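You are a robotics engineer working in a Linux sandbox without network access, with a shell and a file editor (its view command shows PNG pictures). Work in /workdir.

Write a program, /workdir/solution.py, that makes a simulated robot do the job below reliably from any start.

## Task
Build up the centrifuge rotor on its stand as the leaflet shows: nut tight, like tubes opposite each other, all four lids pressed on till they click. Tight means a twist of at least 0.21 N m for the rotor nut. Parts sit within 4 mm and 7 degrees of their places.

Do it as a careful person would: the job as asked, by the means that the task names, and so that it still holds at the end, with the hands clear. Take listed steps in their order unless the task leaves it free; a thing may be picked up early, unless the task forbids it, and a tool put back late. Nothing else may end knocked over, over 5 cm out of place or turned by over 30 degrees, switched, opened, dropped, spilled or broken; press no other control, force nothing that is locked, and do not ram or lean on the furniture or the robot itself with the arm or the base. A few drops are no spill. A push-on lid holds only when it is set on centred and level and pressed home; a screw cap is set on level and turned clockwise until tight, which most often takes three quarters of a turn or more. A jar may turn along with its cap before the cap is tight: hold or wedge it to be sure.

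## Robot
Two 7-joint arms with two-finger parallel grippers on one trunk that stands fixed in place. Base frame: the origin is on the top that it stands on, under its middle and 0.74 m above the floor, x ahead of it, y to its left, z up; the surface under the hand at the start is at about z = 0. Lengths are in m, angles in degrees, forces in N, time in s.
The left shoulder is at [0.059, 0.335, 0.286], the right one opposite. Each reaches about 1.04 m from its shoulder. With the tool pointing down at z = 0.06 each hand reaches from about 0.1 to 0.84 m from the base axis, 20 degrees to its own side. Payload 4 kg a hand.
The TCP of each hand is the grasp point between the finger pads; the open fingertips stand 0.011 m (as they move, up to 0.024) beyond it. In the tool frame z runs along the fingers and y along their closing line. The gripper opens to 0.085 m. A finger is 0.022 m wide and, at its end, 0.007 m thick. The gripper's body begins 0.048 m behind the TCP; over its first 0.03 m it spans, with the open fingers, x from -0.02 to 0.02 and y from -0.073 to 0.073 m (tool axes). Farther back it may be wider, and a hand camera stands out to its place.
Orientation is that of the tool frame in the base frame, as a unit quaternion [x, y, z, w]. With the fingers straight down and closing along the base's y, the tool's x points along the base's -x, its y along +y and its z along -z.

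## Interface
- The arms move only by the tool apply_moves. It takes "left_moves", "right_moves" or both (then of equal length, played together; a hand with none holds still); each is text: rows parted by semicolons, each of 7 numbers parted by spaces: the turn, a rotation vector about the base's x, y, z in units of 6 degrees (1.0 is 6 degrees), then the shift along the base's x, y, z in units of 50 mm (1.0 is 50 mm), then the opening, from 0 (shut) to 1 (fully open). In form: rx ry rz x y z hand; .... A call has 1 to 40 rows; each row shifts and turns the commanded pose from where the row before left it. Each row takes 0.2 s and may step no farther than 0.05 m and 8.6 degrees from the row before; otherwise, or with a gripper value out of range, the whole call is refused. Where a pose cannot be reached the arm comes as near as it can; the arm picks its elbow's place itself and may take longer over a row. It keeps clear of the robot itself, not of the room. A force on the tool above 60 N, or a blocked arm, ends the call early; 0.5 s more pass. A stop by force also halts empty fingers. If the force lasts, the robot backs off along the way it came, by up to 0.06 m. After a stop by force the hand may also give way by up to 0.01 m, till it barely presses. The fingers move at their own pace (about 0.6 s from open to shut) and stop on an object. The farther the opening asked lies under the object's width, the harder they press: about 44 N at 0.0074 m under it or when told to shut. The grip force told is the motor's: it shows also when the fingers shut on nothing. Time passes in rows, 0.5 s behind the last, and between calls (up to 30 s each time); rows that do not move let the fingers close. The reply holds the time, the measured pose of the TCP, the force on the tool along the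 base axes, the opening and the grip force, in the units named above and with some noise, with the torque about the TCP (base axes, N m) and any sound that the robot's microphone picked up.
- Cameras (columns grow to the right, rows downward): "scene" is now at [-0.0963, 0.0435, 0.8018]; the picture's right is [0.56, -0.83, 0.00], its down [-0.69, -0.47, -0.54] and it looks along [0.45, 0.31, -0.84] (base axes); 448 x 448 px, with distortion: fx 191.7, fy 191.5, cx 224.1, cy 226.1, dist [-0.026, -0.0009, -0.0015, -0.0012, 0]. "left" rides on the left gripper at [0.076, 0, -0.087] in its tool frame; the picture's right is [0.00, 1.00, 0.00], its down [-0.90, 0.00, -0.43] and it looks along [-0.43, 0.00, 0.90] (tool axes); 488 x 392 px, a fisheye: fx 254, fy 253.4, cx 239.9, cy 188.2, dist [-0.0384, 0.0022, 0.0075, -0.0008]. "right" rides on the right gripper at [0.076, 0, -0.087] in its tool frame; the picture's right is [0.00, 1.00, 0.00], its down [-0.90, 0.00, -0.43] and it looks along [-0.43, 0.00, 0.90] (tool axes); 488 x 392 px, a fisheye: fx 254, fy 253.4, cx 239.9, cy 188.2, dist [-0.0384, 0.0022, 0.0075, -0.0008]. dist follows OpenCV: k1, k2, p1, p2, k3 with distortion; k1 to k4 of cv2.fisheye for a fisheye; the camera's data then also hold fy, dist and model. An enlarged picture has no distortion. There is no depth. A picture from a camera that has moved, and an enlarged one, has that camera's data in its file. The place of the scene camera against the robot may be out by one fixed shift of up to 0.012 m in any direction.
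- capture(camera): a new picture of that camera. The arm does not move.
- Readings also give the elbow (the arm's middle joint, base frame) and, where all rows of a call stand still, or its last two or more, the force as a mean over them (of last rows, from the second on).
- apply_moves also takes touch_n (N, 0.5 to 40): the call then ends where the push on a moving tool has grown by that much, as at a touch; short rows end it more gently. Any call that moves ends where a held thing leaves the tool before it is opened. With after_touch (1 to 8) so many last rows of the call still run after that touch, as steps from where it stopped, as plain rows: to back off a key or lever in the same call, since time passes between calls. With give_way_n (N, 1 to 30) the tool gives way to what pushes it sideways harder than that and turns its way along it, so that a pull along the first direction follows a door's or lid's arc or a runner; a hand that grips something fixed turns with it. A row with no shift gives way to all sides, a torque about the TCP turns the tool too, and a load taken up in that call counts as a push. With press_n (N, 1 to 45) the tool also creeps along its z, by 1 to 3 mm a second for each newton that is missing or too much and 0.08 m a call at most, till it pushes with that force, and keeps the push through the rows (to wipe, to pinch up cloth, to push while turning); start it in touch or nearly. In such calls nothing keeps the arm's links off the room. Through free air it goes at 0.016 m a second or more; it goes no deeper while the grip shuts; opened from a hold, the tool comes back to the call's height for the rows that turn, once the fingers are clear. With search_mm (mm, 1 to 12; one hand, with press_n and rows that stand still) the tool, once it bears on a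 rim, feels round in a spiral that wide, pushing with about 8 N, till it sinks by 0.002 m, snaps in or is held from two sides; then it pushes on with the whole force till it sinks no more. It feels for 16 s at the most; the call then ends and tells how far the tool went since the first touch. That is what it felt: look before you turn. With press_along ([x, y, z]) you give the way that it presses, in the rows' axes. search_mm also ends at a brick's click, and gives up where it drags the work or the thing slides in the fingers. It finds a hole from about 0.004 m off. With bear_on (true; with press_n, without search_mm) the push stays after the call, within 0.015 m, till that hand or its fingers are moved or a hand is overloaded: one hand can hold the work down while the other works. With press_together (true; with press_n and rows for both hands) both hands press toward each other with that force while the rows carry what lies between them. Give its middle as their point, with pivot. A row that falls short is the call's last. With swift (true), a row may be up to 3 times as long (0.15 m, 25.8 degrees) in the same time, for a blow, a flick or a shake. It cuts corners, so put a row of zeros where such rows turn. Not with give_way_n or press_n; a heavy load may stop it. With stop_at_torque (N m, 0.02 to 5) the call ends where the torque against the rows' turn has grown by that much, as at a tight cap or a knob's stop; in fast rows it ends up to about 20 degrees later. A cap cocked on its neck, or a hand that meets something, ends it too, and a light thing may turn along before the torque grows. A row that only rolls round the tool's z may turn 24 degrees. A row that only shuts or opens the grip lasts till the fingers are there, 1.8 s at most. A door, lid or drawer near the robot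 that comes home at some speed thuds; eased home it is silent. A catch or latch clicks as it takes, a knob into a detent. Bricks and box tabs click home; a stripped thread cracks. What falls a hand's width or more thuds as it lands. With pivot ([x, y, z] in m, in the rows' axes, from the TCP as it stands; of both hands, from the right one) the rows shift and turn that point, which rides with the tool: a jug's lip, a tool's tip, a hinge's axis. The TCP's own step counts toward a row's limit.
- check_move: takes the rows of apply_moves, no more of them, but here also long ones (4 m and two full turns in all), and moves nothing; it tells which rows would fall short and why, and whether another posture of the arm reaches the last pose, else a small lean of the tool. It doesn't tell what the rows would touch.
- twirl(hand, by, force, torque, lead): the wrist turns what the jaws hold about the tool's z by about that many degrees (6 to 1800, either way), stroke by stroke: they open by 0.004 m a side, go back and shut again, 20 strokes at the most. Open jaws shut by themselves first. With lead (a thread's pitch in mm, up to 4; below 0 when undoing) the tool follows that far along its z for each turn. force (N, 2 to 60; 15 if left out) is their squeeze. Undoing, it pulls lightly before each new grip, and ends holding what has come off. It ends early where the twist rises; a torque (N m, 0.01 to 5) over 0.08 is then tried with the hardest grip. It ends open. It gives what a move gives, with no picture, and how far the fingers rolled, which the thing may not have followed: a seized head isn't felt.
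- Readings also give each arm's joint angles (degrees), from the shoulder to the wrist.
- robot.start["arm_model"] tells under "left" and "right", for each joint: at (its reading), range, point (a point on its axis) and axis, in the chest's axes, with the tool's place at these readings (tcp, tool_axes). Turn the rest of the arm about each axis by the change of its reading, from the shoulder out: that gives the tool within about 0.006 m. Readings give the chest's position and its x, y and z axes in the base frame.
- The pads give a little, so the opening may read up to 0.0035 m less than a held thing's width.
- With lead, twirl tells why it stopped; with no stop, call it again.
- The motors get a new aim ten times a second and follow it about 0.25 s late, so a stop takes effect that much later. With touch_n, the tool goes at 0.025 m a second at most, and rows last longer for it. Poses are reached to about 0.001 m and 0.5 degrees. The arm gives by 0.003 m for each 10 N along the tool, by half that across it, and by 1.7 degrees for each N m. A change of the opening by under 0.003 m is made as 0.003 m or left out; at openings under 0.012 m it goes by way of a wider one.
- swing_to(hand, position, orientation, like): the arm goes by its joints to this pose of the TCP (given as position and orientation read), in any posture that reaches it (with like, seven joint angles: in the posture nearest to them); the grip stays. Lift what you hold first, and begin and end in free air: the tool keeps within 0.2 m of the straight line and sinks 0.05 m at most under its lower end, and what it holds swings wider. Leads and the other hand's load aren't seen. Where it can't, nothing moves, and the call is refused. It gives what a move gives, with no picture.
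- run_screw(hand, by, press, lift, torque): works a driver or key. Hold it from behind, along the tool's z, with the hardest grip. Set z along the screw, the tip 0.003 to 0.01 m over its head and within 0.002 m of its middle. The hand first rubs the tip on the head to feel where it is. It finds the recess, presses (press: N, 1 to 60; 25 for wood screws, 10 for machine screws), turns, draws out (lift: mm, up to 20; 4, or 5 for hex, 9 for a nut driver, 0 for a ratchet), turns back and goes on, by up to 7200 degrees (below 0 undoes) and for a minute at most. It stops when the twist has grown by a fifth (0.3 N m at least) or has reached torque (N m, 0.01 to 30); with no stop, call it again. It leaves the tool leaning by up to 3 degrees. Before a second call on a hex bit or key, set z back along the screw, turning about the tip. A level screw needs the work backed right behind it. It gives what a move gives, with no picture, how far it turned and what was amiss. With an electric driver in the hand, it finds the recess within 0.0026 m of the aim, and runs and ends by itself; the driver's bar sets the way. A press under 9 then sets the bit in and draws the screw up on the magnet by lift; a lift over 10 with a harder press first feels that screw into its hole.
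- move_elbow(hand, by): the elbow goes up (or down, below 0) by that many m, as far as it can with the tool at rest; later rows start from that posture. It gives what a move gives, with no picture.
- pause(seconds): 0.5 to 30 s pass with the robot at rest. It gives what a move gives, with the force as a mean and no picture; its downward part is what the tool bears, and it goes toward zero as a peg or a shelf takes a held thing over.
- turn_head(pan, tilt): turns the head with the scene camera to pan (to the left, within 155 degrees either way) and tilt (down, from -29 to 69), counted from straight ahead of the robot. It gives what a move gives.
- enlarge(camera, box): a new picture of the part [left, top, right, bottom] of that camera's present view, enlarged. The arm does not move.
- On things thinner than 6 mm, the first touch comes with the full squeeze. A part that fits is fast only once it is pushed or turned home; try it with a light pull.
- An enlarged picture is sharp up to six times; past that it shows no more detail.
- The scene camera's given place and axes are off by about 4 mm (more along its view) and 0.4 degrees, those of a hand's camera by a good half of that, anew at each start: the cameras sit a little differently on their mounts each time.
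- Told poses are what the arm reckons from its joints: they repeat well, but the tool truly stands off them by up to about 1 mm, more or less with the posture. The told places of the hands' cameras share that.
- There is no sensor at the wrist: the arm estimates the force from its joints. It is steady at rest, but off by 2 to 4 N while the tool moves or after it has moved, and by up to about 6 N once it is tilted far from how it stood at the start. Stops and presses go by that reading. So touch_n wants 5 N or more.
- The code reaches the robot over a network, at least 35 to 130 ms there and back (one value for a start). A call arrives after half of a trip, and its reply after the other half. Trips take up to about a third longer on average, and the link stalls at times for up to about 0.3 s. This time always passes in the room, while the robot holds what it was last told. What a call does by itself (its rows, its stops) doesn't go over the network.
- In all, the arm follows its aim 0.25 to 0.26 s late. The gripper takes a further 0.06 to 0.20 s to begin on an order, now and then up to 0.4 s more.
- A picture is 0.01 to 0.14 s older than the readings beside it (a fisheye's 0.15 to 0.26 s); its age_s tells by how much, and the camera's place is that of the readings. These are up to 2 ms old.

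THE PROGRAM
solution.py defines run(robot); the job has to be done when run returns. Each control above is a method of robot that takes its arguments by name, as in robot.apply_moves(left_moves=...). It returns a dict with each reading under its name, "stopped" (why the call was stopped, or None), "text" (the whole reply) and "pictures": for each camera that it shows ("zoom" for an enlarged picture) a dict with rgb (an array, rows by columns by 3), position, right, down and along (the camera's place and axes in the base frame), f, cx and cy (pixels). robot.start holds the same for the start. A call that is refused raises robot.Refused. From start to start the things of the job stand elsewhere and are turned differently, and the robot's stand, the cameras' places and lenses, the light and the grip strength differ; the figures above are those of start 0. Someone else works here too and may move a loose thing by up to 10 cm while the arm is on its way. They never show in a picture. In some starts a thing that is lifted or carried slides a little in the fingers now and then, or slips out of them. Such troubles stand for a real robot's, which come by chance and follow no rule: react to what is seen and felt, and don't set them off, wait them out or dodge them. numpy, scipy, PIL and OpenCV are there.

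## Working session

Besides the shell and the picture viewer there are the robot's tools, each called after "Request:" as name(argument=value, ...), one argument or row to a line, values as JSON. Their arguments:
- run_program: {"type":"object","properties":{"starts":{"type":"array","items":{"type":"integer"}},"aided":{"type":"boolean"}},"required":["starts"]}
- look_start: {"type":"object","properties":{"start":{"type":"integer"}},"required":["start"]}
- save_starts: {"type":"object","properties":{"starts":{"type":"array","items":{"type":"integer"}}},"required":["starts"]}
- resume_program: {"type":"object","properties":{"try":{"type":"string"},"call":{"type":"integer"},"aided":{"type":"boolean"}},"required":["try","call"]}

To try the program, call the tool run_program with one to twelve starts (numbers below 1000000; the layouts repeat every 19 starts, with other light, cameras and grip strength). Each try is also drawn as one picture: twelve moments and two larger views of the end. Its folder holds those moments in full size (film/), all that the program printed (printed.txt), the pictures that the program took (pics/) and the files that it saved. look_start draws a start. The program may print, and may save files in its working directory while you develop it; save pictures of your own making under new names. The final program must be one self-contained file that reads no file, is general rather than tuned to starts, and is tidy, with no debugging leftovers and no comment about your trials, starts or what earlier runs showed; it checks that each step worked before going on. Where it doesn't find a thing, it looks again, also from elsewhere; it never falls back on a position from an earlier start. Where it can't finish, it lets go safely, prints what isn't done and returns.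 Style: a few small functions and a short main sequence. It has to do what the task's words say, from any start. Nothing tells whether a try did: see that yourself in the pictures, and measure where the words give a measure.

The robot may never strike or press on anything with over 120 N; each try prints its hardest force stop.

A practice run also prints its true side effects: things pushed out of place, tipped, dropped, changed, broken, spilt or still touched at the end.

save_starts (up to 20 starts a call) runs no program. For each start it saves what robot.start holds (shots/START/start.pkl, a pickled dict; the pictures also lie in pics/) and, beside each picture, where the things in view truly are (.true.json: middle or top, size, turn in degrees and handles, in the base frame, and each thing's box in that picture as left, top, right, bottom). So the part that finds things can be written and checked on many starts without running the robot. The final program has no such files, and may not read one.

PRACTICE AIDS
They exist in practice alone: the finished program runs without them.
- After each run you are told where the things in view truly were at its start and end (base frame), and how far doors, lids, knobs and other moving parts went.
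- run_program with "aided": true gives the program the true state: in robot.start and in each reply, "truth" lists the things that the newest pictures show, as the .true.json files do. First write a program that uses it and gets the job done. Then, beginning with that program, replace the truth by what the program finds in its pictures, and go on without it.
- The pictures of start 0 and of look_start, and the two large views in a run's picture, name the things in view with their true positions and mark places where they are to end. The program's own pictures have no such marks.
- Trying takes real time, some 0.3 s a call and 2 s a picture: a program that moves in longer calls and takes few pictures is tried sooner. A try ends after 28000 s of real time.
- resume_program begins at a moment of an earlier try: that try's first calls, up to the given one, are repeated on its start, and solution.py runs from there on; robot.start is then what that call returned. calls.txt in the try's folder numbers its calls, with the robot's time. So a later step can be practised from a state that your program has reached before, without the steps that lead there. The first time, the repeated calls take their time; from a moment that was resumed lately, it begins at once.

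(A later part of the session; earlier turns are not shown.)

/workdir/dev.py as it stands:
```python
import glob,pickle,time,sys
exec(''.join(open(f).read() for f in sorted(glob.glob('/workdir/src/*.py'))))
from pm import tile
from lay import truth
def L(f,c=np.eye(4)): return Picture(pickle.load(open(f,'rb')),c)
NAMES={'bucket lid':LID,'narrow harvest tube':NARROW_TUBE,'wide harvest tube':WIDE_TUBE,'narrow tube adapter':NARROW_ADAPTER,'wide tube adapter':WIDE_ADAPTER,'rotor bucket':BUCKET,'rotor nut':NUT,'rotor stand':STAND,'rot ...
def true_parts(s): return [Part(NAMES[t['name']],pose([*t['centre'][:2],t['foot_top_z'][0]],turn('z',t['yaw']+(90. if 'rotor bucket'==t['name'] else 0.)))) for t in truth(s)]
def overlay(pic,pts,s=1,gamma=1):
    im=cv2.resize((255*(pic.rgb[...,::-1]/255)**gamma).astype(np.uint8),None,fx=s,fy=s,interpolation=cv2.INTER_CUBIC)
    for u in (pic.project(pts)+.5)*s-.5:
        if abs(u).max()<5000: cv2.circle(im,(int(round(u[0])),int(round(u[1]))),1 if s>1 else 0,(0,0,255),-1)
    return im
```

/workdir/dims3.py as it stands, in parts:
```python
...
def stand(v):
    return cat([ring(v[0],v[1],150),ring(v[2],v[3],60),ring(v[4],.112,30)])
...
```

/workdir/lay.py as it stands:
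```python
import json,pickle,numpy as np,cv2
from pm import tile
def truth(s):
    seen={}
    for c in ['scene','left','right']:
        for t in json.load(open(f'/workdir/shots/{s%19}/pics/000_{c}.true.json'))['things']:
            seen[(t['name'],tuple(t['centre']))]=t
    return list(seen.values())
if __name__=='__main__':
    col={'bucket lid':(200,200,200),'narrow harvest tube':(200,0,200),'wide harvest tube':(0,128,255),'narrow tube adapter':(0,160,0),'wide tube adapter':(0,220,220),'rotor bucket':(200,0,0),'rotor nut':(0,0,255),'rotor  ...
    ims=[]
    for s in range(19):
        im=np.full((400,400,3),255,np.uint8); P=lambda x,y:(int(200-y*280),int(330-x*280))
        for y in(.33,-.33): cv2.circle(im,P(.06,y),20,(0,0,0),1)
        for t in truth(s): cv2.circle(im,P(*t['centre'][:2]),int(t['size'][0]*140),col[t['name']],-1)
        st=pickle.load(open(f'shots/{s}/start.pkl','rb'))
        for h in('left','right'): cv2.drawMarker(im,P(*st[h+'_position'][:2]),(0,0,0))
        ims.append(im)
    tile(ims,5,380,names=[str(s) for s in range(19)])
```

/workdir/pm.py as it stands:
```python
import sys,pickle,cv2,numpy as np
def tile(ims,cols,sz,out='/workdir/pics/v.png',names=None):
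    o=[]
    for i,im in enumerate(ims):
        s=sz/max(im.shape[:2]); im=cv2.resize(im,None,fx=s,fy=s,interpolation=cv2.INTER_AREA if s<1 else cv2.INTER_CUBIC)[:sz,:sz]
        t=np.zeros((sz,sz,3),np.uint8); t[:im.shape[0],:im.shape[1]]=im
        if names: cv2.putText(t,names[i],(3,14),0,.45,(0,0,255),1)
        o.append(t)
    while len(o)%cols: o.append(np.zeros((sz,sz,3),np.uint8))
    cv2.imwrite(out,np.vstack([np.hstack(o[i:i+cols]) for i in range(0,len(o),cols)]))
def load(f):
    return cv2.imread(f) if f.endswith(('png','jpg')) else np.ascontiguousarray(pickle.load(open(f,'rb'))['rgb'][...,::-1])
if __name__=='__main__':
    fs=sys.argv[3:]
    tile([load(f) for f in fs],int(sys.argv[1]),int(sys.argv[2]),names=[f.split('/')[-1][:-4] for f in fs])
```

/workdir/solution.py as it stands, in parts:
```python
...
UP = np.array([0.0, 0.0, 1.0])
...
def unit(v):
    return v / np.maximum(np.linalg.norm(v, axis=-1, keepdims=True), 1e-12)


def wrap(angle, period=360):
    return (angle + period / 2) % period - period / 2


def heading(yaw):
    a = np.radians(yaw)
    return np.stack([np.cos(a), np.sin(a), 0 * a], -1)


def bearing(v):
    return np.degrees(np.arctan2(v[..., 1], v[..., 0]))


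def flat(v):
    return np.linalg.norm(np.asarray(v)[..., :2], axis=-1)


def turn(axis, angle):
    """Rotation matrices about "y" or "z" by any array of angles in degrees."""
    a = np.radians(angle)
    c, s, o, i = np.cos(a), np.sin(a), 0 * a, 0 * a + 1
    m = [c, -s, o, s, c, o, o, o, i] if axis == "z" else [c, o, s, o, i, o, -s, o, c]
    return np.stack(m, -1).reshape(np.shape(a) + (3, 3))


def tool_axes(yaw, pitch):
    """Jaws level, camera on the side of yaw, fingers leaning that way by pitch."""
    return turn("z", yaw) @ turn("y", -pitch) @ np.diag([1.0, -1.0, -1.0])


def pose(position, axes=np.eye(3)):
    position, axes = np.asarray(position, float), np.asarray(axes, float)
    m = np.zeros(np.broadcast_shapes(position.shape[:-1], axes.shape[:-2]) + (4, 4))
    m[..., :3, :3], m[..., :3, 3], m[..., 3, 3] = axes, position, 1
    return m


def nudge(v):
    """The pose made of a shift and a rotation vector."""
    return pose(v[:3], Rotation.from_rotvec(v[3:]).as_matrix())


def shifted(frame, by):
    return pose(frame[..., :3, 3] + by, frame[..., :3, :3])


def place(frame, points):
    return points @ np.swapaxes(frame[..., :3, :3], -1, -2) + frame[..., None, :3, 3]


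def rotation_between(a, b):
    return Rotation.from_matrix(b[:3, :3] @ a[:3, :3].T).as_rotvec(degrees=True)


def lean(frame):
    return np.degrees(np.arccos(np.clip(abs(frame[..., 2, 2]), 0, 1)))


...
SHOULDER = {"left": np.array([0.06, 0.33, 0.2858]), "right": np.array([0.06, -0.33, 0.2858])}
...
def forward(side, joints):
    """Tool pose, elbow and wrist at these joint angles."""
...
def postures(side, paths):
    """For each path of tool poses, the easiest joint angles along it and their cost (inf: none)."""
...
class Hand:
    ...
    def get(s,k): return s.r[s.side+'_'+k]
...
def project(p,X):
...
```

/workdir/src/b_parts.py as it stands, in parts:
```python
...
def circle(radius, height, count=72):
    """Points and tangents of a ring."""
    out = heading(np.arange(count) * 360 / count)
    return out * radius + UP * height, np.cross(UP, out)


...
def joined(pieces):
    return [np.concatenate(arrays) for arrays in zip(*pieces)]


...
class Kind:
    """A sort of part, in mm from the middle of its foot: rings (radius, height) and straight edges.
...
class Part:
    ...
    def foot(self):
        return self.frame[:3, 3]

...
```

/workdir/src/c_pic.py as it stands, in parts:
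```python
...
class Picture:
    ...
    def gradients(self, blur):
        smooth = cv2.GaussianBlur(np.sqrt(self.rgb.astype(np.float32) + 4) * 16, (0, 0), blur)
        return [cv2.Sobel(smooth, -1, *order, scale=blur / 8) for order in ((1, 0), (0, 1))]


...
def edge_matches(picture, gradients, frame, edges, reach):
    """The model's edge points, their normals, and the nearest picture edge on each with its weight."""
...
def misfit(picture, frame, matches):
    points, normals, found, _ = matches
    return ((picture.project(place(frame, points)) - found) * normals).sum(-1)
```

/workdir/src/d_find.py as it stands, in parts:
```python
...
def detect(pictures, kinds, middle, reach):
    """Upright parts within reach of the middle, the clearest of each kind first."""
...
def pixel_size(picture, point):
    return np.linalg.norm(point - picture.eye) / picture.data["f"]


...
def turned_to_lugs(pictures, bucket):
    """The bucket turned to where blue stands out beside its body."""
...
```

```bash
cd /workdir; cat > src/e_arm.py <<'E'


# ---------------------------------------------------------------- the robot

OPEN = 0.085


class Trouble(Exception):
    """A step did not work out."""


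class Arm:
    def __init__(self, robot, side):
        self.robot, self.side, self.reply, self.opening = robot, side, robot.start, OPEN
        self.wide = Picture(robot.start["pictures"][side])
        self.mount, self.correction = np.linalg.inv(self.tool) @ self.wide.told, np.eye(4)

    def read(self, name):
        return np.array(self.reply[f"{self.side}_{name}"])

    @property
    def tool(self):
        return pose(self.read("position"), Rotation.from_quat(self.read("orientation")).as_matrix())

    def call(self, control, **arguments):
        try:
            self.reply = {**self.reply, **getattr(self.robot, control)(**arguments)}
        except self.robot.Refused as refusal:
            raise Trouble(f"{control} was refused: {refusal}") from refusal
        return self.reply

    def rows(self, rows, **options):
        text = ";".join(" ".join(f"{value:.5f}" for value in [*row, self.opening / OPEN]) for row in rows)
        return self.call("apply_moves", **{f"{self.side}_moves": text}, **options)["stopped"]

    def move(self, goal, **options):
        """Goes straight toward the goal and tells why it stopped, if it did."""
        shift, twist = (goal - self.tool)[:3, 3], rotation_between(self.tool, goal)
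        count = int(max(np.linalg.norm(shift) / 0.025, np.linalg.norm(twist) / 6)) + 1
        return self.rows([np.r_[twist / 6, shift / 0.05] / count] * count + [np.zeros(6)], **options)

    def arrive(self, goal):
        if np.linalg.norm((goal - self.tool)[:3, 3]) > 0.006 or np.linalg.norm(rotation_between(self.tool, goal)) > 3:
            raise Trouble(f"the hand fell short ({self.reply['stopped']})")

    def go(self, goal):
        self.move(goal)
        self.arrive(goal)

    def swing(self, goal, joints=None):
        joints = postures(self.side, goal[None, None])[0][0, 0] if joints is None else joints
        orientation = Rotation.from_matrix(goal[:3, :3]).as_quat()
        self.call("swing_to", hand=self.side, position=goal[:3, 3].tolist(), orientation=orientation.tolist(),
                  like=joints.tolist())
        self.arrive(goal)

    def grip(self, opening):
        self.opening = float(np.clip(opening, 0, OPEN))
        self.rows([np.zeros(6)])

    def capture(self):
        self.wide = Picture(self.call("capture", camera=self.side)["pictures"][self.side], self.correction)
        return self.wide

    def close_up(self, kind, frame, margin=0.012):
        """An enlarged picture of a part that is expected at frame."""
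        self.wide.camera = self.tool @ self.mount @ self.correction
        rings = joined(circle(kind.radius + margin, height, 24) for height in (-margin / 2, kind.height + margin / 2))
        pixels, size = self.wide.project(place(frame, rings[0])), np.array(self.wide.rgb.shape[1::-1])
        side = np.clip(np.ptp(pixels, axis=0).max(), 82, size.min())
        corner = np.clip((pixels.min(0) + pixels.max(0) - side) / 2, 0, size - side)
        box = [int(value) for value in (*corner, *corner + side)]
        return Picture(self.call("enlarge", camera=self.side, box=box)["pictures"]["zoom"], self.correction)


# ---------------------------------------------------------------- choosing poses

TRAVEL_HEIGHT, LIFT, OVER_ROTOR, JAW_PLAY = 0.31, 0.14, 0.17, 0.012
YAWS, PITCHES = np.meshgrid(np.arange(0.0, 360, 10), np.arange(-20.0, 71, 5), indexing="ij")
MAST = Part(Kind("mast", 0, None, [(50, 800)]), pose([-0.01, 0, 0]))
PEDESTALS = [Part(Kind("pedestal", 0, None, [(45, 340)]), pose(shoulder * [1, 1, 0])) for shoulder in SHOULDER.values()]


def hand_spheres(opening):
    """Centres in the tool frame and radii of spheres that fill the gripper, its camera and the wrist."""
    h = opening * 500
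    finger = [(6, h + 3, 16, 6), (6, h + 4, 4, 6), (5, h + 6, -8, 8), (4, h + 12, -19, 11), (0, h + 20, -30, 12),
              (8, h + 5, -34, 12), (0, h / 2 + 42, -52, 13), (0, 56, -74, 15), (0, 22, -68, 22)]
    spheres = [(a * x, b * y, z, r) for x, y, z, r in finger for a in (1, -1) for b in (1, -1)]
    spheres += [(0, 0, -105, 42), (0, 0, -145, 45), (0, 0, -195, 50), (0, 0, -250, 55), (76, 0, -102, 28)]
    spheres = np.unique(spheres, axis=0) / 1000
    return spheres[:, :3], spheres[:, 3]


def gaps(centres, radii, obstacles):
    """The least gap between any of each set of spheres and the obstacles."""
    least = np.full(len(centres), 1.0)
    for part in obstacles:
        kind, local = part.kind, place(np.linalg.inv(part.frame), centres)
        square = kind.fold == 4
        out = abs(local[..., :2]).max(-1) - kind.lines[0][:, 0].max() if square else flat(local) - kind.radius
        solids = [(out, 0.012), (flat(local) - 0.017, kind.height)] if kind is STAND else [(out, kind.height)]
        for out, height in solids:
            over = abs(local[..., 2] - height / 2) - height / 2
            least = np.minimum(least, (np.hypot(np.maximum(out, 0), np.maximum(over, 0)) - radii).min(-1))
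    return least


def path_costs(side, paths, opening, obstacles):
    """The first joint angles of each path of tool poses, and how awkward or tight the path is."""
    joints, costs = postures(side, paths)
    centres, radii = hand_spheres(opening)
    _, elbow, wrist = forward(side, joints[:, -1])
    forearm = np.linspace(wrist, (elbow + wrist) / 2, 3, axis=1)
    centres, radii = np.concatenate([place(paths[:, -1], centres), forearm], 1), np.r_[radii, [0.06] * 3]
    gap = gaps(centres, radii, [*obstacles, MAST, *PEDESTALS])
    blocked = (gap < 0.001) | ((centres[..., 2] - radii).min(1) < -0.001)
    return joints[:, 0], np.where(blocked, np.inf, costs + 6 * np.clip(1 - gap / 0.02, 0, 1) ** 2)


def grips(kind):
    """Tool poses that hold a part, in its own frame, for each of YAWS and PITCHES."""
    axes = tool_axes(YAWS, PITCHES)
    height = kind.grip + 0.011 * (abs(axes[..., 2, 2]) + abs(axes[..., 2, 0]))
    return pose(height[..., None] * UP - 0.0105 * axes[..., 2], axes)


def raised(tool, height):
    return shifted(tool, np.maximum(height - tool[..., 2:3, 3], 0) * UP)


def pick_paths(grasp):
    """The poses on the way to a grasp: at travel height, over the part, and round it."""
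    hover = shifted(grasp, LIFT * UP)
    back = np.clip(TRAVEL_HEIGHT - hover[..., 2:3, 3], 0, 0.15) * hover[..., :3, 2]
    return np.stack([raised(shifted(hover, -back), TRAVEL_HEIGHT), hover, grasp], -3)


def seat_paths(seat, goal):
    """The poses on the way to a seat: at travel height, where the seat shows past the held part, over it, and home."""
    over = shifted(goal, (OVER_ROTOR - seat[2, 3]) * UP)
    back = np.interp(goal[..., 2:3, 0], [0.3, 0.9], [0.06, 0.14]) * unit(goal[..., :3, 0] * [1, 1, 0])
    look = shifted(over, -back)
    return np.stack([raised(look, TRAVEL_HEIGHT), look, over, goal], -3)


def view_pose(side, point, yaw):
    """An easy tool pose from which the point shows clear of the fingers, seen from about yaw."""
    axes = tool_axes(YAWS, PITCHES).reshape(-1, 3, 3)
    sight = axes @ unit(np.array([-0.27, 0, 0.96]))
    tools = pose(point - 0.44 * sight - axes @ [0.076, 0, -0.087], axes)
    costs = path_costs(side, tools[:, None], OPEN, [])[1] + (flat(sight) / 0.3) ** 2
    costs += (wrap(YAWS.ravel() - yaw) / 40) ** 2 + 100 * np.maximum(TRAVEL_HEIGHT - tools[:, 2, 3], 0)
    return tools[costs.argmin()]
E
cat > src/f_job.py <<'E'


# ---------------------------------------------------------------- the job

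CLEAR_FIT = 0.24
SLOT_RADIUS = 0.078
# For each kind: the height of its foot when it is home, and where it first meets the rotor.
HOME = {YOKE: (0.061, 0.112), NUT: (0.104, 0.112), BUCKET: (0.013, 0.075), LID: (0.0865, 0.093),
        NARROW_ADAPTER: (0.017, 0.093), WIDE_ADAPTER: (0.017, 0.093),
        NARROW_TUBE: (0.021, 0.105), WIDE_TUBE: (0.021, 0.105)}
STEPS = [(YOKE, None), (NUT, None), *[(BUCKET, slot) for slot in (0, 2, 1, 3)],
         (NARROW_ADAPTER, 0), (NARROW_ADAPTER, 2), (WIDE_ADAPTER, 1), (WIDE_ADAPTER, 3),
         (NARROW_TUBE, 0), (NARROW_TUBE, 2), (WIDE_TUBE, 1), (WIDE_TUBE, 3), *[(LID, slot) for slot in (0, 2, 1, 3)]]


class Bench:
    """What is known of the stand, the parts fitted to it and the loose parts round it."""

    def __init__(self, arm):
        self.arm, self.stand, self.loose, self.fitted = arm, None, [], {}
        self.random = np.random.default_rng(0)

    def obstacles(self, *but):
        return [part for part in [self.stand, *self.loose, *self.fitted.values()] if part not in but]

    def missing(self):
        known = [part.kind for part in self.obstacles() if part]
        return [kind for kind in KINDS if known.count(kind) < kind.count and kind is not RACK]

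    def seat(self, kind, slot):
        """Where the foot of a part belongs."""
        frame = self.fitted.get((YOKE, None), self.stand).frame
        if slot is not None:
            frame = frame @ pose(SLOT_RADIUS * heading(90.0 * slot), turn("z", 90.0 * slot + 90))
        return shifted(frame, (HOME[kind][0] - frame[2, 3]) * UP)


def measure(arm, kind, frame, slack, pivot=None):
    """The part at about frame, fitted to a close-up, or None where it does not show."""
    part = fit([arm.close_up(kind, frame)], kind, frame, slack, pivot)
    return part if part.score > CLEAR_FIT else None


def take_stock(bench, pictures):
    side = bench.arm.side
    found = [part for part in detect(pictures, KINDS, SHOULDER[side] * [1, 0.8, 0] + [0.47, 0, 0], 0.56) if part.score > 0.2]
    stands = [part for part in found if part.kind is STAND]
    bench.stand = stands[0] if stands and not bench.fitted else bench.stand
    bench.loose = []
    for kind in KINDS[1:] if bench.stand else []:
        wanted = kind.count - sum(part.kind is kind for part in bench.fitted.values())
        parts = [part for part in found if part.kind is kind and flat(part.foot - bench.stand.foot) > STAND.radius]
        bench.loose += [turned_to_lugs(pictures, part) if kind is BUCKET else part for part in parts[:wanted]]


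def survey(bench):
    """Looks over the top in front of the arm, and again from other sides while parts are missing."""
    arm, pictures = bench.arm, []
    outward = np.sign(SHOULDER[arm.side][1])
    spots = [(x, y) for y, order in ((-0.18, 1), (0.12, -1)) for x in (0.14, 0.36, 0.58, 0.8)[::order]]
    arm.grip(OPEN)
    for yaw, offset in ((0, 0), (70, 0.08), (-70, -0.08)):
        for x, y in spots:
            arm.swing(view_pose(arm.side, SHOULDER[arm.side] * [1, 1, 0] + [x + offset, y * outward, 0], yaw))
            arm.call("pause", seconds=0.5)
            pictures.append(arm.capture())
        take_stock(bench, pictures)
        if not bench.stand or not bench.missing():
            break
    return pictures


def calibrate(bench):
    """Finds how the hand camera truly sits, from one part seen at two heights and from opposite sides."""
    arm, shoulder = bench.arm, SHOULDER[bench.arm.side]
    part = min((part for part in bench.loose if part.kind in (BUCKET, WIDE_ADAPTER, NARROW_ADAPTER)),
               key=lambda part: abs(flat(part.foot - shoulder) - 0.44))
    kind, views = part.kind, []
    for yaw in bearing(part.foot - shoulder) + np.array([-90.0, 90]):
        for back, height in ((0.12, 0.32), (0, 0.19), (0, 0.32)):
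            goal = pose(part.foot - back * heading(yaw) + height * UP, tool_axes(yaw, 0.0))
            arm.swing(goal) if back else arm.go(goal)
            arm.call("pause", seconds=0.5)
            picture = arm.close_up(kind, part.frame, 0.018)
            seen = fit([picture], kind, part.frame, [14, 14, 6, 0, 0, 0])
            edges = kind.edges(seen.frame, picture.eye)
            views.append((picture, edge_matches(picture, picture.gradients(1.2), seen.frame, edges, 1.5)))

    def errors(guess):
        frame, misfits = shifted(part.frame, np.r_[guess[6:], 0] / 1000), []
        for picture, matches in views:
            picture.camera = picture.told @ nudge(guess[:6] * CAMERA_DOUBT)
            misfits.append(misfit(picture, frame, matches) * matches[3] * pixel_size(picture, part.foot) / 0.001)
        return np.concatenate([guess[:6], *misfits])

    rough = least_squares(errors, np.zeros(8))
    arm.correction = nudge(least_squares(errors, rough.x, loss="soft_l1", f_scale=0.5).x[:6] * CAMERA_DOUBT)
    return np.median(abs(rough.fun)) < 0.4


CAMERA_DOUBT = np.array([0.004, 0.004, 0.004, 0.3, 0.3, 0.3])


def seat_costs(bench, kind, slot, goals):
    seat = bench.seat(kind, slot)
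    beneath = [part for (_, at), part in bench.fitted.items() if at == slot or part.kind is YOKE]
    paths = seat_paths(seat, goals)
    return paths, *path_costs(bench.arm.side, paths, kind.width + JAW_PLAY, bench.obstacles(bench.stand, *beneath))


def plan_pick(bench, kind, slot, parts, daring):
    """The easiest of the parts, with a path to a grip from which it can also be seated."""
    held, side = grips(kind), bench.arm.side
    later = seat_costs(bench, kind, slot, (bench.seat(kind, slot) @ held).reshape(-1, 4, 4))[2]
    fold = 2 if kind is BUCKET else len(YAWS)
    later = np.tile(later.reshape(fold, -1).min(0), fold) + np.where(PITCHES < 0, PITCHES / 8, PITCHES / 25).ravel() ** 2
    if kind is BUCKET:
        askew = abs(wrap(YAWS.ravel(), 180))
        later += np.where(askew > 30, np.inf, (askew / 20) ** 2)
    plans = []
    for part in parts:
        paths = pick_paths((part.frame @ held).reshape(-1, 4, 4))
        joints, costs = path_costs(side, paths, kind.width + JAW_PLAY, bench.obstacles(part))
        costs = costs + later + daring * bench.random.random(len(costs))
        plans.append((costs.min(), part, paths[costs.argmin()], joints[costs.argmin()]))
    cost, *plan = min(plans, key=lambda plan: plan[0], default=[np.inf])
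    if cost == np.inf:
        raise Trouble(f"no {kind.name} can be taken")
    return plan


def holding(arm, kind):
    return abs(arm.read("width") - kind.width) < 0.005


def pick(bench, kind, slot, attempt):
    """Takes a part of this kind and lifts it; gives its pose in the tool frame."""
    arm = bench.arm
    part, path, joints = plan_pick(bench, kind, slot, [p for p in bench.loose if p.kind is kind], 2 * attempt)
    arm.swing(path[0], joints)
    arm.opening = OPEN
    arm.go(path[1])
    seen = measure(arm, kind, part.frame, [8, 8, 3 * (kind.height > 0.1), 0, 0, 12 * bool(kind.fold)])
    if not seen:
        raise Trouble(f"the {kind.name} is no longer where it stood")
    path = shifted(path, seen.foot - part.foot)
    part.frame = seen.frame
    arm.opening = kind.width + JAW_PLAY
    arm.go(shifted(path[2], UP * (kind.height - kind.grip + 0.012)))
    arm.move(path[2], touch_n=8)
    arm.arrive(path[2])
    arm.grip(kind.width - 0.012 if kind.width > 0.03 else 0)
    if not holding(arm, kind):
        raise Trouble(f"the fingers missed the {kind.name}")
    held = np.linalg.inv(arm.tool) @ part.frame
    held[1, 3] = 0
    bench.loose.remove(part)
    arm.go(path[1])
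    arm.go(path[0])
    return held


def measure_held(arm, kind, held):
    """The pose of the part in the tool frame as the camera shows it now."""
    frame = arm.tool @ held
    axis, jaws = frame[:3, 2], arm.tool[:3, 1]
    pivot = pose(place(frame, UP[None] * (kind.grip + 0.012))[0], np.c_[np.cross(jaws, axis), jaws, axis])
    for slack in ([4, 0.6, 6, 0, 4, 0], [14, 0.6, 22, 0, 25, 0]):
        seen = measure(arm, kind, frame, np.add(slack, [0, 0, 0, 0, 0, 4 * bool(kind.fold)]), pivot)
        if seen:
            return np.linalg.inv(arm.tool) @ seen.frame
    raise Trouble(f"the {kind.name} does not show in the fingers")


def measure_seat(bench, kind, slot):
    """Looks at what takes the part and gives the pose of the part's foot in it."""
    seat = bench.seat(kind, slot)
    if kind is YOKE:
        base, slack = bench.stand, [8, 8, 0, 0, 0, 0]
    elif kind in (NUT, BUCKET):
        base, slack = bench.fitted[YOKE, None], [6, 6, 0, 0, 0, 10]
    else:
        adapter = {NARROW_TUBE: NARROW_ADAPTER, WIDE_TUBE: WIDE_ADAPTER}.get(kind)
        base, slack = bench.fitted[adapter or BUCKET, slot], [5, 5, 0, 0, 0, 0]
    seen = measure(bench.arm, base.kind, base.frame, slack)
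    if not seen:
        raise Trouble(f"the {base.kind.name} does not show where it was")
    base.frame = seen.frame
    if kind in (YOKE, NUT, BUCKET):
        return bench.seat(kind, slot)
    return shifted(seat, (base.foot - seat[:3, 3]) * [1, 1, 0])


def insert(bench, kind, slot, held):
    """Brings the held part to its seat and lowers it till it bears; gives the path that it came by."""
    arm = bench.arm
    turns = pose(np.zeros(3), turn("z", np.arange(0.0, 360, 180 if kind is BUCKET else 10)))
    paths, joints, costs = seat_costs(bench, kind, slot, bench.seat(kind, slot) @ turns @ np.linalg.inv(held))
    best = (costs + (abs(joints - arm.read("joint angles")).max(1) / 180) ** 2).argmin()
    arm.swing(paths[best, 0], joints[best])
    arm.go(paths[best, 1])
    held = measure_held(arm, kind, held)
    seat = measure_seat(bench, kind, slot) @ turns[best]
    path = seat_paths(seat, seat @ np.linalg.inv(held))
    home, entry = HOME[kind]
    deepest = 0.016 if kind in (NARROW_ADAPTER, WIDE_ADAPTER) else -0.004
    arm.go(path[2])
    for height in (entry - home + 0.02, entry - home + 0.004, deepest):
        if arm.move(shifted(path[3], height * UP), touch_n=10):
            break
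    part = Part(kind, arm.tool @ held)
    if part.foot[2] > home + max(deepest, 0) + 0.003:
        arm.go(path[2])
        raise Trouble(f"the {kind.name} did not go in")
    return Part(kind, seat), path


def regrip(bench, part, height):
    """Lets go of a part that stands in its seat and takes it again from straight above."""
    arm, kind = bench.arm, part.kind
    arm.grip(kind.width + JAW_PLAY)
    arm.go(raised(arm.tool, OVER_ROTOR + 0.03))
    paths = pick_paths(pose(part.at(height), tool_axes(YAWS[:, 0], 0 * YAWS[:, 0])))
    joints, costs = path_costs(arm.side, paths, kind.width + JAW_PLAY, [])
    best = (costs + (abs(joints - arm.read("joint angles")).max(1) / 90) ** 2).argmin()
    arm.go(raised(arm.tool, TRAVEL_HEIGHT))
    arm.swing(paths[best, 0], joints[best])
    arm.go(paths[best, 1])
    seen = measure(arm, kind, part.frame, [4, 4, 0, 0, 0, 0])
    if not seen:
        raise Trouble(f"the {kind.name} does not sit in its seat")
    path = shifted(paths[best], seen.foot - part.foot)
    arm.go(shifted(path[2], UP * (kind.height - kind.grip + 0.012)))
    arm.move(path[2], touch_n=8)
    arm.arrive(path[2])
    return path


def tighten(bench, nut):
    arm = bench.arm
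    path = regrip(bench, nut, 0.0245)
    for _ in range(6):
        reply = arm.call("twirl", hand=arm.side, by=720, force=20, torque=0.35, lead=1.5)
        if "torque asked" in reply["text"]:
            return path
    raise Trouble("the nut does not come tight")


def press_home(bench, lid, path):
    arm = bench.arm
    if lean(arm.tool) > 17:
        path = regrip(bench, lid, 0.052)
        arm.grip(LID.width - 0.012)
    for steps in range(1, 14):
        arm.move(shifted(arm.tool, -0.003 * UP))
        clicked = "snap" in arm.reply["text"] or "click" in arm.reply["text"]
        if clicked or abs(arm.read("wrist_force")[2]) > 50:
            break
    arm.move(shifted(arm.tool, 0.003 * steps * UP))
    if not clicked:
        raise Trouble("the lid did not click")
    return path


def fit_part(bench, kind, slot, attempt):
    arm = bench.arm
    part, path = insert(bench, kind, slot, pick(bench, kind, slot, attempt))
    if kind is NUT:
        path = tighten(bench, part)
        part.frame = shifted(part.frame, -0.009 * UP)
    if kind is LID:
        path = press_home(bench, part, path)
    arm.grip(kind.width + JAW_PLAY)
    arm.go(shifted(path[-2], 0 * UP))
    arm.opening = OPEN
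    arm.go(path[1])
    seen = measure(arm, kind, part.frame, [5, 5, 6, 0, 0, 10 * bool(kind.fold)])
    if not seen or abs(seen.foot[2] - part.foot[2]) > 0.004:
        raise Trouble(f"the {kind.name} is not in its place")
    bench.fitted[kind, slot] = Part(kind, shifted(seen.frame, (part.foot - seen.foot) * UP))
    arm.go(path[0])


def run(robot):
    left, right = Arm(robot, "left"), Arm(robot, "right")
    arm, idle = (left, right) if robot.start["head pan, tilt"][0] > 0 else (right, left)
    idle.swing(pose(SHOULDER[idle.side] * [1, 1.3, 0] + [0.3, 0, 0.45], tool_axes(0.0, 0.0)))
    arm.go(raised(arm.tool, TRAVEL_HEIGHT))
    bench = Bench(arm)
    pictures = survey(bench)
    print("calibrated", calibrate(bench))
    take_stock(bench, [Picture(picture.data, arm.correction) for picture in pictures])
    for kind, slot in STEPS:
        fit_part(bench, kind, slot, 0)
E
cat > dev_log.py <<'E'


import pickle, time, os
LOG = open('log.txt', 'w'); N = [0]; T0 = time.time()
def log(*a): print(*a, file=LOG, flush=True)
def f1(v, s=1): return '[' + ' '.join(f'{x*s:.1f}' for x in np.ravel(v)) + ']'
_call, _fit, _stock, _plan, _cal = Arm.call, fit, take_stock, plan_pick, calibrate
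LAST = {}
def call(self, control, **kw):
    N[0] += 1
    try: r = _call(self, control, **kw)
    except Trouble as e: log(N[0], 'REFUSED', e); raise
    LAST['arm'] = self
    if control not in ('capture', 'enlarge', 'pause'):
        extra = [l for l in r['text'].split('\n') if l and not l.startswith(('t:', 'left', 'right', 'chest', 'head'))]
        o = {k: v for k, v in kw.items() if k in ('touch_n', 'by', 'press_n', 'search_mm')}
        log(N[0], control[:5], o or '', f"t={r['t']}/{time.time()-T0:.0f} p={f1(self.read('position'),1e3)} F={f1(self.read('wrist_force'))} w={self.read('width')*1e3:.1f}", ('q=' + str(self.read('joint angles').round().astype(int).tolist())) if control == 'swing_to' else '', extra or '')
    elif control != 'pause':
        p = r['pictures'].get('zoom' if control == 'enlarge' else self.side)
        p['n'] = N[0]; p['tool'] = self.tool; p['corr'] = self.correction; p['truth'] = r.get('truth')
        if control == 'capture': pickle.dump(p, open(f'w{N[0]:04d}.pkl', 'wb'))
    return r
Arm.call = call
def fit(pictures, kind, frame, slack, pivot=None):
    r = _fit(pictures, kind, frame, slack, pivot); p = pictures[0]; n = p.data.get('n', 0)
    pv = frame if pivot is None else pivot
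    e = np.linalg.inv(pv) @ r.frame @ np.linalg.inv(frame) @ pv
    tr = [t for t in p.data.get('truth') or [] if kind.name.split()[-1] in t['name'].split()[-1] and np.linalg.norm(np.subtract(t['centre'], r.at(kind.height / 2))) < .03]
    ts = f" truth-fit {f1(np.subtract(tr[0]['centre'], r.at(kind.height / 2)), 1e3)} tilt {tr[0]['tilt']}" if tr else ''
    log(f"   {n} fit {kind.name} {'held ' if pivot is not None else ''}score {r.score:.2f} foot {f1(r.foot,1e3)} d={f1(e[:3,3],1e3)}{f1(Rotation.from_matrix(e[:3,:3]).as_rotvec(degrees=True))}{ts}")
    d = dict(p.data, kind=kind.name, frame=frame, slack=slack, pivot=pivot, result=r.frame, score=r.score)
    d['rgb'] = cv2.imencode('.jpg', p.rgb, [1, 97])[1]
    pickle.dump(d, open(f'f{n:04d}.pkl', 'wb'))
    return r
def take_stock(bench, pictures):
    _stock(bench, pictures)
    log('STOCK', [(p.kind.name, f1(p.foot[:2], 1e3), round(float(p.score), 2)) for p in bench.obstacles() if p], 'missing', [k.name for k in bench.missing()])
def plan_pick(bench, kind, slot, *a):
    r = _plan(bench, kind, slot, *a); g = r[1][-1]
    log(f'PLAN {kind.name} {slot} at {f1(r[0].foot,1e3)} yaw {bearing(g[:3,0]):.0f} pitch {np.degrees(np.arcsin(g[2,0])):.0f}')
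    return r
def calibrate(bench):
    r = _cal(bench); c = bench.arm.correction
    log('CAL', r, f1(c[:3, 3], 1e3), np.round(Rotation.from_matrix(c[:3, :3]).as_rotvec(degrees=True), 2))
    return r
E
cat > build.sh <<'E'
#!/bin/bash
cd /workdir
if [ "$1" = final ]; then cat src/*.py > solution.py; else cat src/*.py dev_log.py $2 > solution.py; fi
python -m py_compile solution.py
E
chmod +x build.sh; ./build.sh dev
cat > t5.py <<'E'
from dev import *
class A: pass
for d in sorted(glob.glob('runs/010_*')):
    s=int(d.split('start')[1]); a=A(); a.side='right' if s%19 in(6,11,16) else 'left'
    b=Bench(a); take_stock(b,[L(f'{d}/s{k}_w.pkl') for k in range(6)]); o=[]; t=time.time()
    for kind,slot in STEPS:
        try:
            part,path,j=plan_pick(b,kind,slot,[p for p in b.loose if p.kind is kind],0); b.loose.remove(part)
            g=path[-1]; o.append(f"{kind.name[0]}{kind.name.split()[-1][0]} r{flat(part.foot-SHOULDER[a.side]):.2f} p{np.degrees(np.arcsin(g[2,0])):.0f} j7={j[6]:.0f}")
        except Trouble as e: o.append(str(e).upper())
        b.fitted[kind,slot]=Part(kind,b.seat(kind,slot))
    print(s,f'{time.time()-t:.0f}s',' | '.join(o))
E
python t5.py
```

```text
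19 2s yy r0.78 p20 j7=1 | nn r0.36 p5 j7=117 | bb r0.45 p-5 j7=-11 | bb r0.36 p15 j7=119 | bb r0.26 p15 j7=-138 | bb r0.25 p15 j7=-155 | na r0.70 p10 j7=0 | na r0.94 p50 j7=-32 | wa r0.52 p0 j7=-54 | wa r0.70 p10 j7=-1 | nt r0.37 p0 j7=52 | nt r0.31 p0 j7=0 | wt r0.39 p0 j7=3 | NO WIDE TUBE CAN BE TAKEN | ll r0.57 p0 j7=3 | ll r0.31 p5 j7=133 | ll r0.78 p20 j7=2 | ll r0.89 p40 j7=-10
21 3s yy r0.81 p25 j7=-4 | nn r0.67 p5 j7=2 | bb r0.33 p-5 j7=-44 | bb r0.47 p15 j7=-76 | bb r0.43 p15 j7=-39 | bb r0.52 p15 j7=100 | na r0.59 p0 j7=-1 | na r0.71 p15 j7=40 | wa r0.72 p15 j7=-2 | wa r0.82 p25 j7=-4 | nt r0.32 p0 j7=-3 | nt r0.26 p0 j7=3 | wt r0.69 p10 j7=-4 | wt r0.15 p25 j7=-158 | ll r0.27 p10 j7=-151 | ll r0.26 p10 j7=153 | ll r0.95 p50 j7=-34 | ll r0.97 p55 j7=42
25 3s yy r0.31 p5 j7=143 | nn r0.25 p20 j7=-130 | bb r0.58 p15 j7=39 | bb r0.63 p15 j7=-74 | bb r0.47 p5 j7=-33 | NO BUCKET CAN BE TAKEN | na r0.27 p10 j7=-142 | na r0.11 p30 j7=-159 | wa r0.38 p0 j7=-1 | wa r0.46 p0 j7=-5 | nt r0.63 p5 j7=4 | nt r0.69 p10 j7=-4 | wt r0.64 p5 j7=3 | wt r0.77 p20 j7=-5 | ll r0.73 p15 j7=-3 | ll r0.83 p25 j7=13 | ll r0.18 p20 j7=157 | ll r0.11 p35 j7=154
26 3s yy r0.83 p25 j7=-3 | nn r0.68 p10 j7=-4 | bb r0.55 p0 j7=-14 | bb r0.35 p15 j7=-144 | bb r0.17 p20 j7=-159 | bb r0.26 p20 j7=-134 | na r0.64 p5 j7=3 | na r0.79 p25 j7=-0 | wa r0.42 p0 j7=-3 | wa r0.65 p5 j7=4 | nt r0.40 p5 j7=4 | nt r0.34 p0 j7=-0 | wt r0.29 p0 j7=-5 | wt r0.17 p25 j7=-150 | ll r0.33 p5 j7=-115 | ll r0.74 p15 j7=4 | ll r0.24 p15 j7=154 | ll r0.93 p45 j7=10
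30 3s yy r0.31 p5 j7=-143 | nn r0.66 p5 j7=3 | bb r0.75 p20 j7=9 | bb r0.67 p15 j7=55 | bb r0.46 p15 j7=-35 | bb r0.54 p15 j7=-91 | na r0.32 p0 j7=4 | na r0.11 p30 j7=-159 | wa r0.42 p0 j7=33 | wa r0.28 p0 j7=-4 | nt r0.66 p5 j7=5 | nt r0.72 p15 j7=-4 | wt r0.61 p5 j7=4 | wt r0.78 p25 j7=-0 | ll r0.70 p10 j7=4 | ll r0.21 p15 j7=159 | ll r0.87 p35 j7=-9 | ll r0.13 p25 j7=161
33 3s yy r0.80 p25 j7=-1 | nn r0.33 p5 j7=-115 | bb r0.39 p-5 j7=32 | bb r0.29 p15 j7=-137 | bb r0.26 p10 j7=-137 | bb r0.46 p10 j7=156 | na r0.63 p5 j7=4 | na r0.84 p30 j7=-2 | wa r0.60 p0 j7=3 | wa r0.55 p0 j7=-54 | nt r0.36 p0 j7=-4 | nt r0.30 p0 j7=4 | wt r0.39 p0 j7=2 | wt r0.29 p0 j7=-3 | ll r0.75 p15 j7=1 | ll r0.23 p15 j7=-158 | ll r0.16 p20 j7=160 | ll r0.99 p60 j7=-54
35 2s yy r0.32 p5 j7=139 | nn r0.41 p0 j7=7 | bb r0.62 p15 j7=24 | bb r0.67 p15 j7=18 | bb r0.68 p15 j7=29 | bb r0.48 p10 j7=28 | na r0.54 p0 j7=4 | na r0.10 p30 j7=161 | wa r0.30 p0 j7=-2 | wa r0.17 p20 j7=160 | nt r0.66 p10 j7=5 | nt r0.72 p15 j7=-3 | wt r0.61 p5 j7=4 | wt r0.78 p25 j7=-6 | ll r0.71 p15 j7=2 | ll r0.29 p10 j7=-139 | ll r0.20 p15 j7=158 | ll r0.94 p45 j7=1
37 2s yy r0.82 p25 j7=-2 | nn r0.35 p5 j7=-130 | bb r0.35 p-5 j7=-9 | bb r0.48 p15 j7=40 | bb r0.24 p15 j7=146 | bb r0.15 p25 j7=156 | na r0.56 p0 j7=4 | na r0.61 p5 j7=0 | wa r0.71 p15 j7=4 | wa r0.95 p50 j7=-6 | nt r0.38 p0 j7=-0 | nt r0.32 p0 j7=-3 | wt r0.27 p0 j7=-4 | wt r0.14 p30 j7=154 | ll r0.46 p0 j7=0 | ll r0.23 p15 j7=155 | ll r0.85 p30 j7=-1 | ll r0.97 p55 j7=46
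```

```bash
cd /workdir; python - <<'E'
s=open('src/e_arm.py').read()
s=s.replace('''    height = kind.grip + 0.011 * (abs(axes[..., 2, 2]) + abs(axes[..., 2, 0]))
''','''    height = kind.grip + 0.011 * (abs(axes[..., 2, 2]) + abs(axes[..., 2, 0]))
    height += ABOVE_LUGS * (kind is BUCKET) * (abs(wrap(YAWS, 180)) > 30)
''').replace("TRAVEL_HEIGHT, LIFT, OVER_ROTOR, JAW_PLAY = 0.31, 0.14, 0.17, 0.012","TRAVEL_HEIGHT, LIFT, OVER_ROTOR, JAW_PLAY, ABOVE_LUGS = 0.31, 0.14, 0.17, 0.012, 0.013")
open('src/e_arm.py','w').write(s)
s=open('src/f_job.py').read()
s=s.replace("np.where(askew > 30, np.inf, (askew / 20) ** 2)","np.where(askew > 30, 12, (askew / 20) ** 2)")
open('src/f_job.py','w').write(s)
E
./build.sh dev
```

```text
(no output)
```

Request:
run_program(
  starts=[0],
  aided=true,
)

```text
start 0: the program crashed; ended at 903 s after 381 calls; force stops 0; side effects: rot lid0 is still touched; picture: runs/011_start0/film.png
truly, at the start (base frame, m): rotor stand middle [0.587, 0.311, 0.056], turned -178.0 degrees; rotor yoke middle [0.838, 0.263, 0.017], turned -175.0 degrees; rotor bucket middle [0.416, 0.378, 0.04], turned 17.0 degrees; wide tube adapter middle [0.562, 0.469, 0.044], turned -102.0 degrees; wide harvest tube middle [0.429, 0.217, 0.063], turned 180.0 degrees; rotor bucket middle [0.476, 0.496, 0.04], turned 157.0 degrees; narrow tube adapter middle [0.99, 0.448, 0.044], turned 66.0 degrees; narrow harvest tube middle [0.429, 0.273, 0.063], turned 180.0 degrees; rotor bucket middle [0.226, 0.517, 0.04], turned 97.0 degrees; wide tube adapter middle [0.748, 0.439, 0.044], turned -115.0 degrees; wide harvest tube middle [0.266, 0.324, 0.058], turned -169.0 degrees; rotor bucket middle [0.272, 0.175, 0.04], turned -150.0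 degrees; narrow tube adapter middle [0.713, 0.568, 0.044], turned -13.0 degrees; narrow harvest tube middle [0.365, 0.273, 0.063], turned 180.0 degrees; rotor nut middle [0.337, 0.562, 0.009], turned -123.0 degrees; bucket lid middle [0.581, 0.548, 0.03], turned 4.0 degrees
truly, at the end (base frame, m): rotor stand middle [0.587, 0.311, 0.056], turned -178.0 degrees; rotor yoke middle [0.587, 0.31, 0.078], turned 160.0 degrees; rotor bucket middle [0.513, 0.337, 0.053], turned 160.0 degrees; wide tube adapter middle [0.613, 0.383, 0.061], turned -120.0 degrees; wide harvest tube middle [0.613, 0.383, 0.079], turned -150.0 degrees; rotor bucket middle [0.656, 0.285, 0.066], turned -20.0 degrees; narrow tube adapter middle [0.513, 0.338, 0.061], turned 108.0 degrees; narrow harvest tube middle [0.658, 0.285, 0.091], turned -141.0 degrees; rotor bucket middle [0.561, 0.237, 0.053], turned -110.0 degrees; wide tube adapter middle [0.561, 0.237, 0.061], turned -114.0 degrees; wide harvest tube middle [0.561, 0.237, 0.079], turned 132.0 degrees; rotor bucket middle [0.613, 0.383, 0.053], turned 70.0 degrees; narrow tube adapter middle [0.657, 0.285, 0.074], turned -35.0 degrees; narrow harvest tube middle [0.513, 0.339, 0.079], turned -169.0 degrees; rotor nut middle [0.587, 0.311, 0.104], turned -123.0 degrees; bucket lid middle [0.66, 0.284, 0.128], turned -23.0 degrees
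calibrated True
Traceback (most recent call last):
  File "solution.py", line 878, in run
    fit_part(bench, kind, slot, 0)
    ~~~~~~~~^^^^^^^^^^^^^^^^^^^^^^
  File "solution.py", line 856, in fit_part
    path = press_home(bench, part, path)
  File "solution.py", line 845, in press_home
    raise Trouble("the lid did not click")
<run_path>.Trouble: the lid did not click
```

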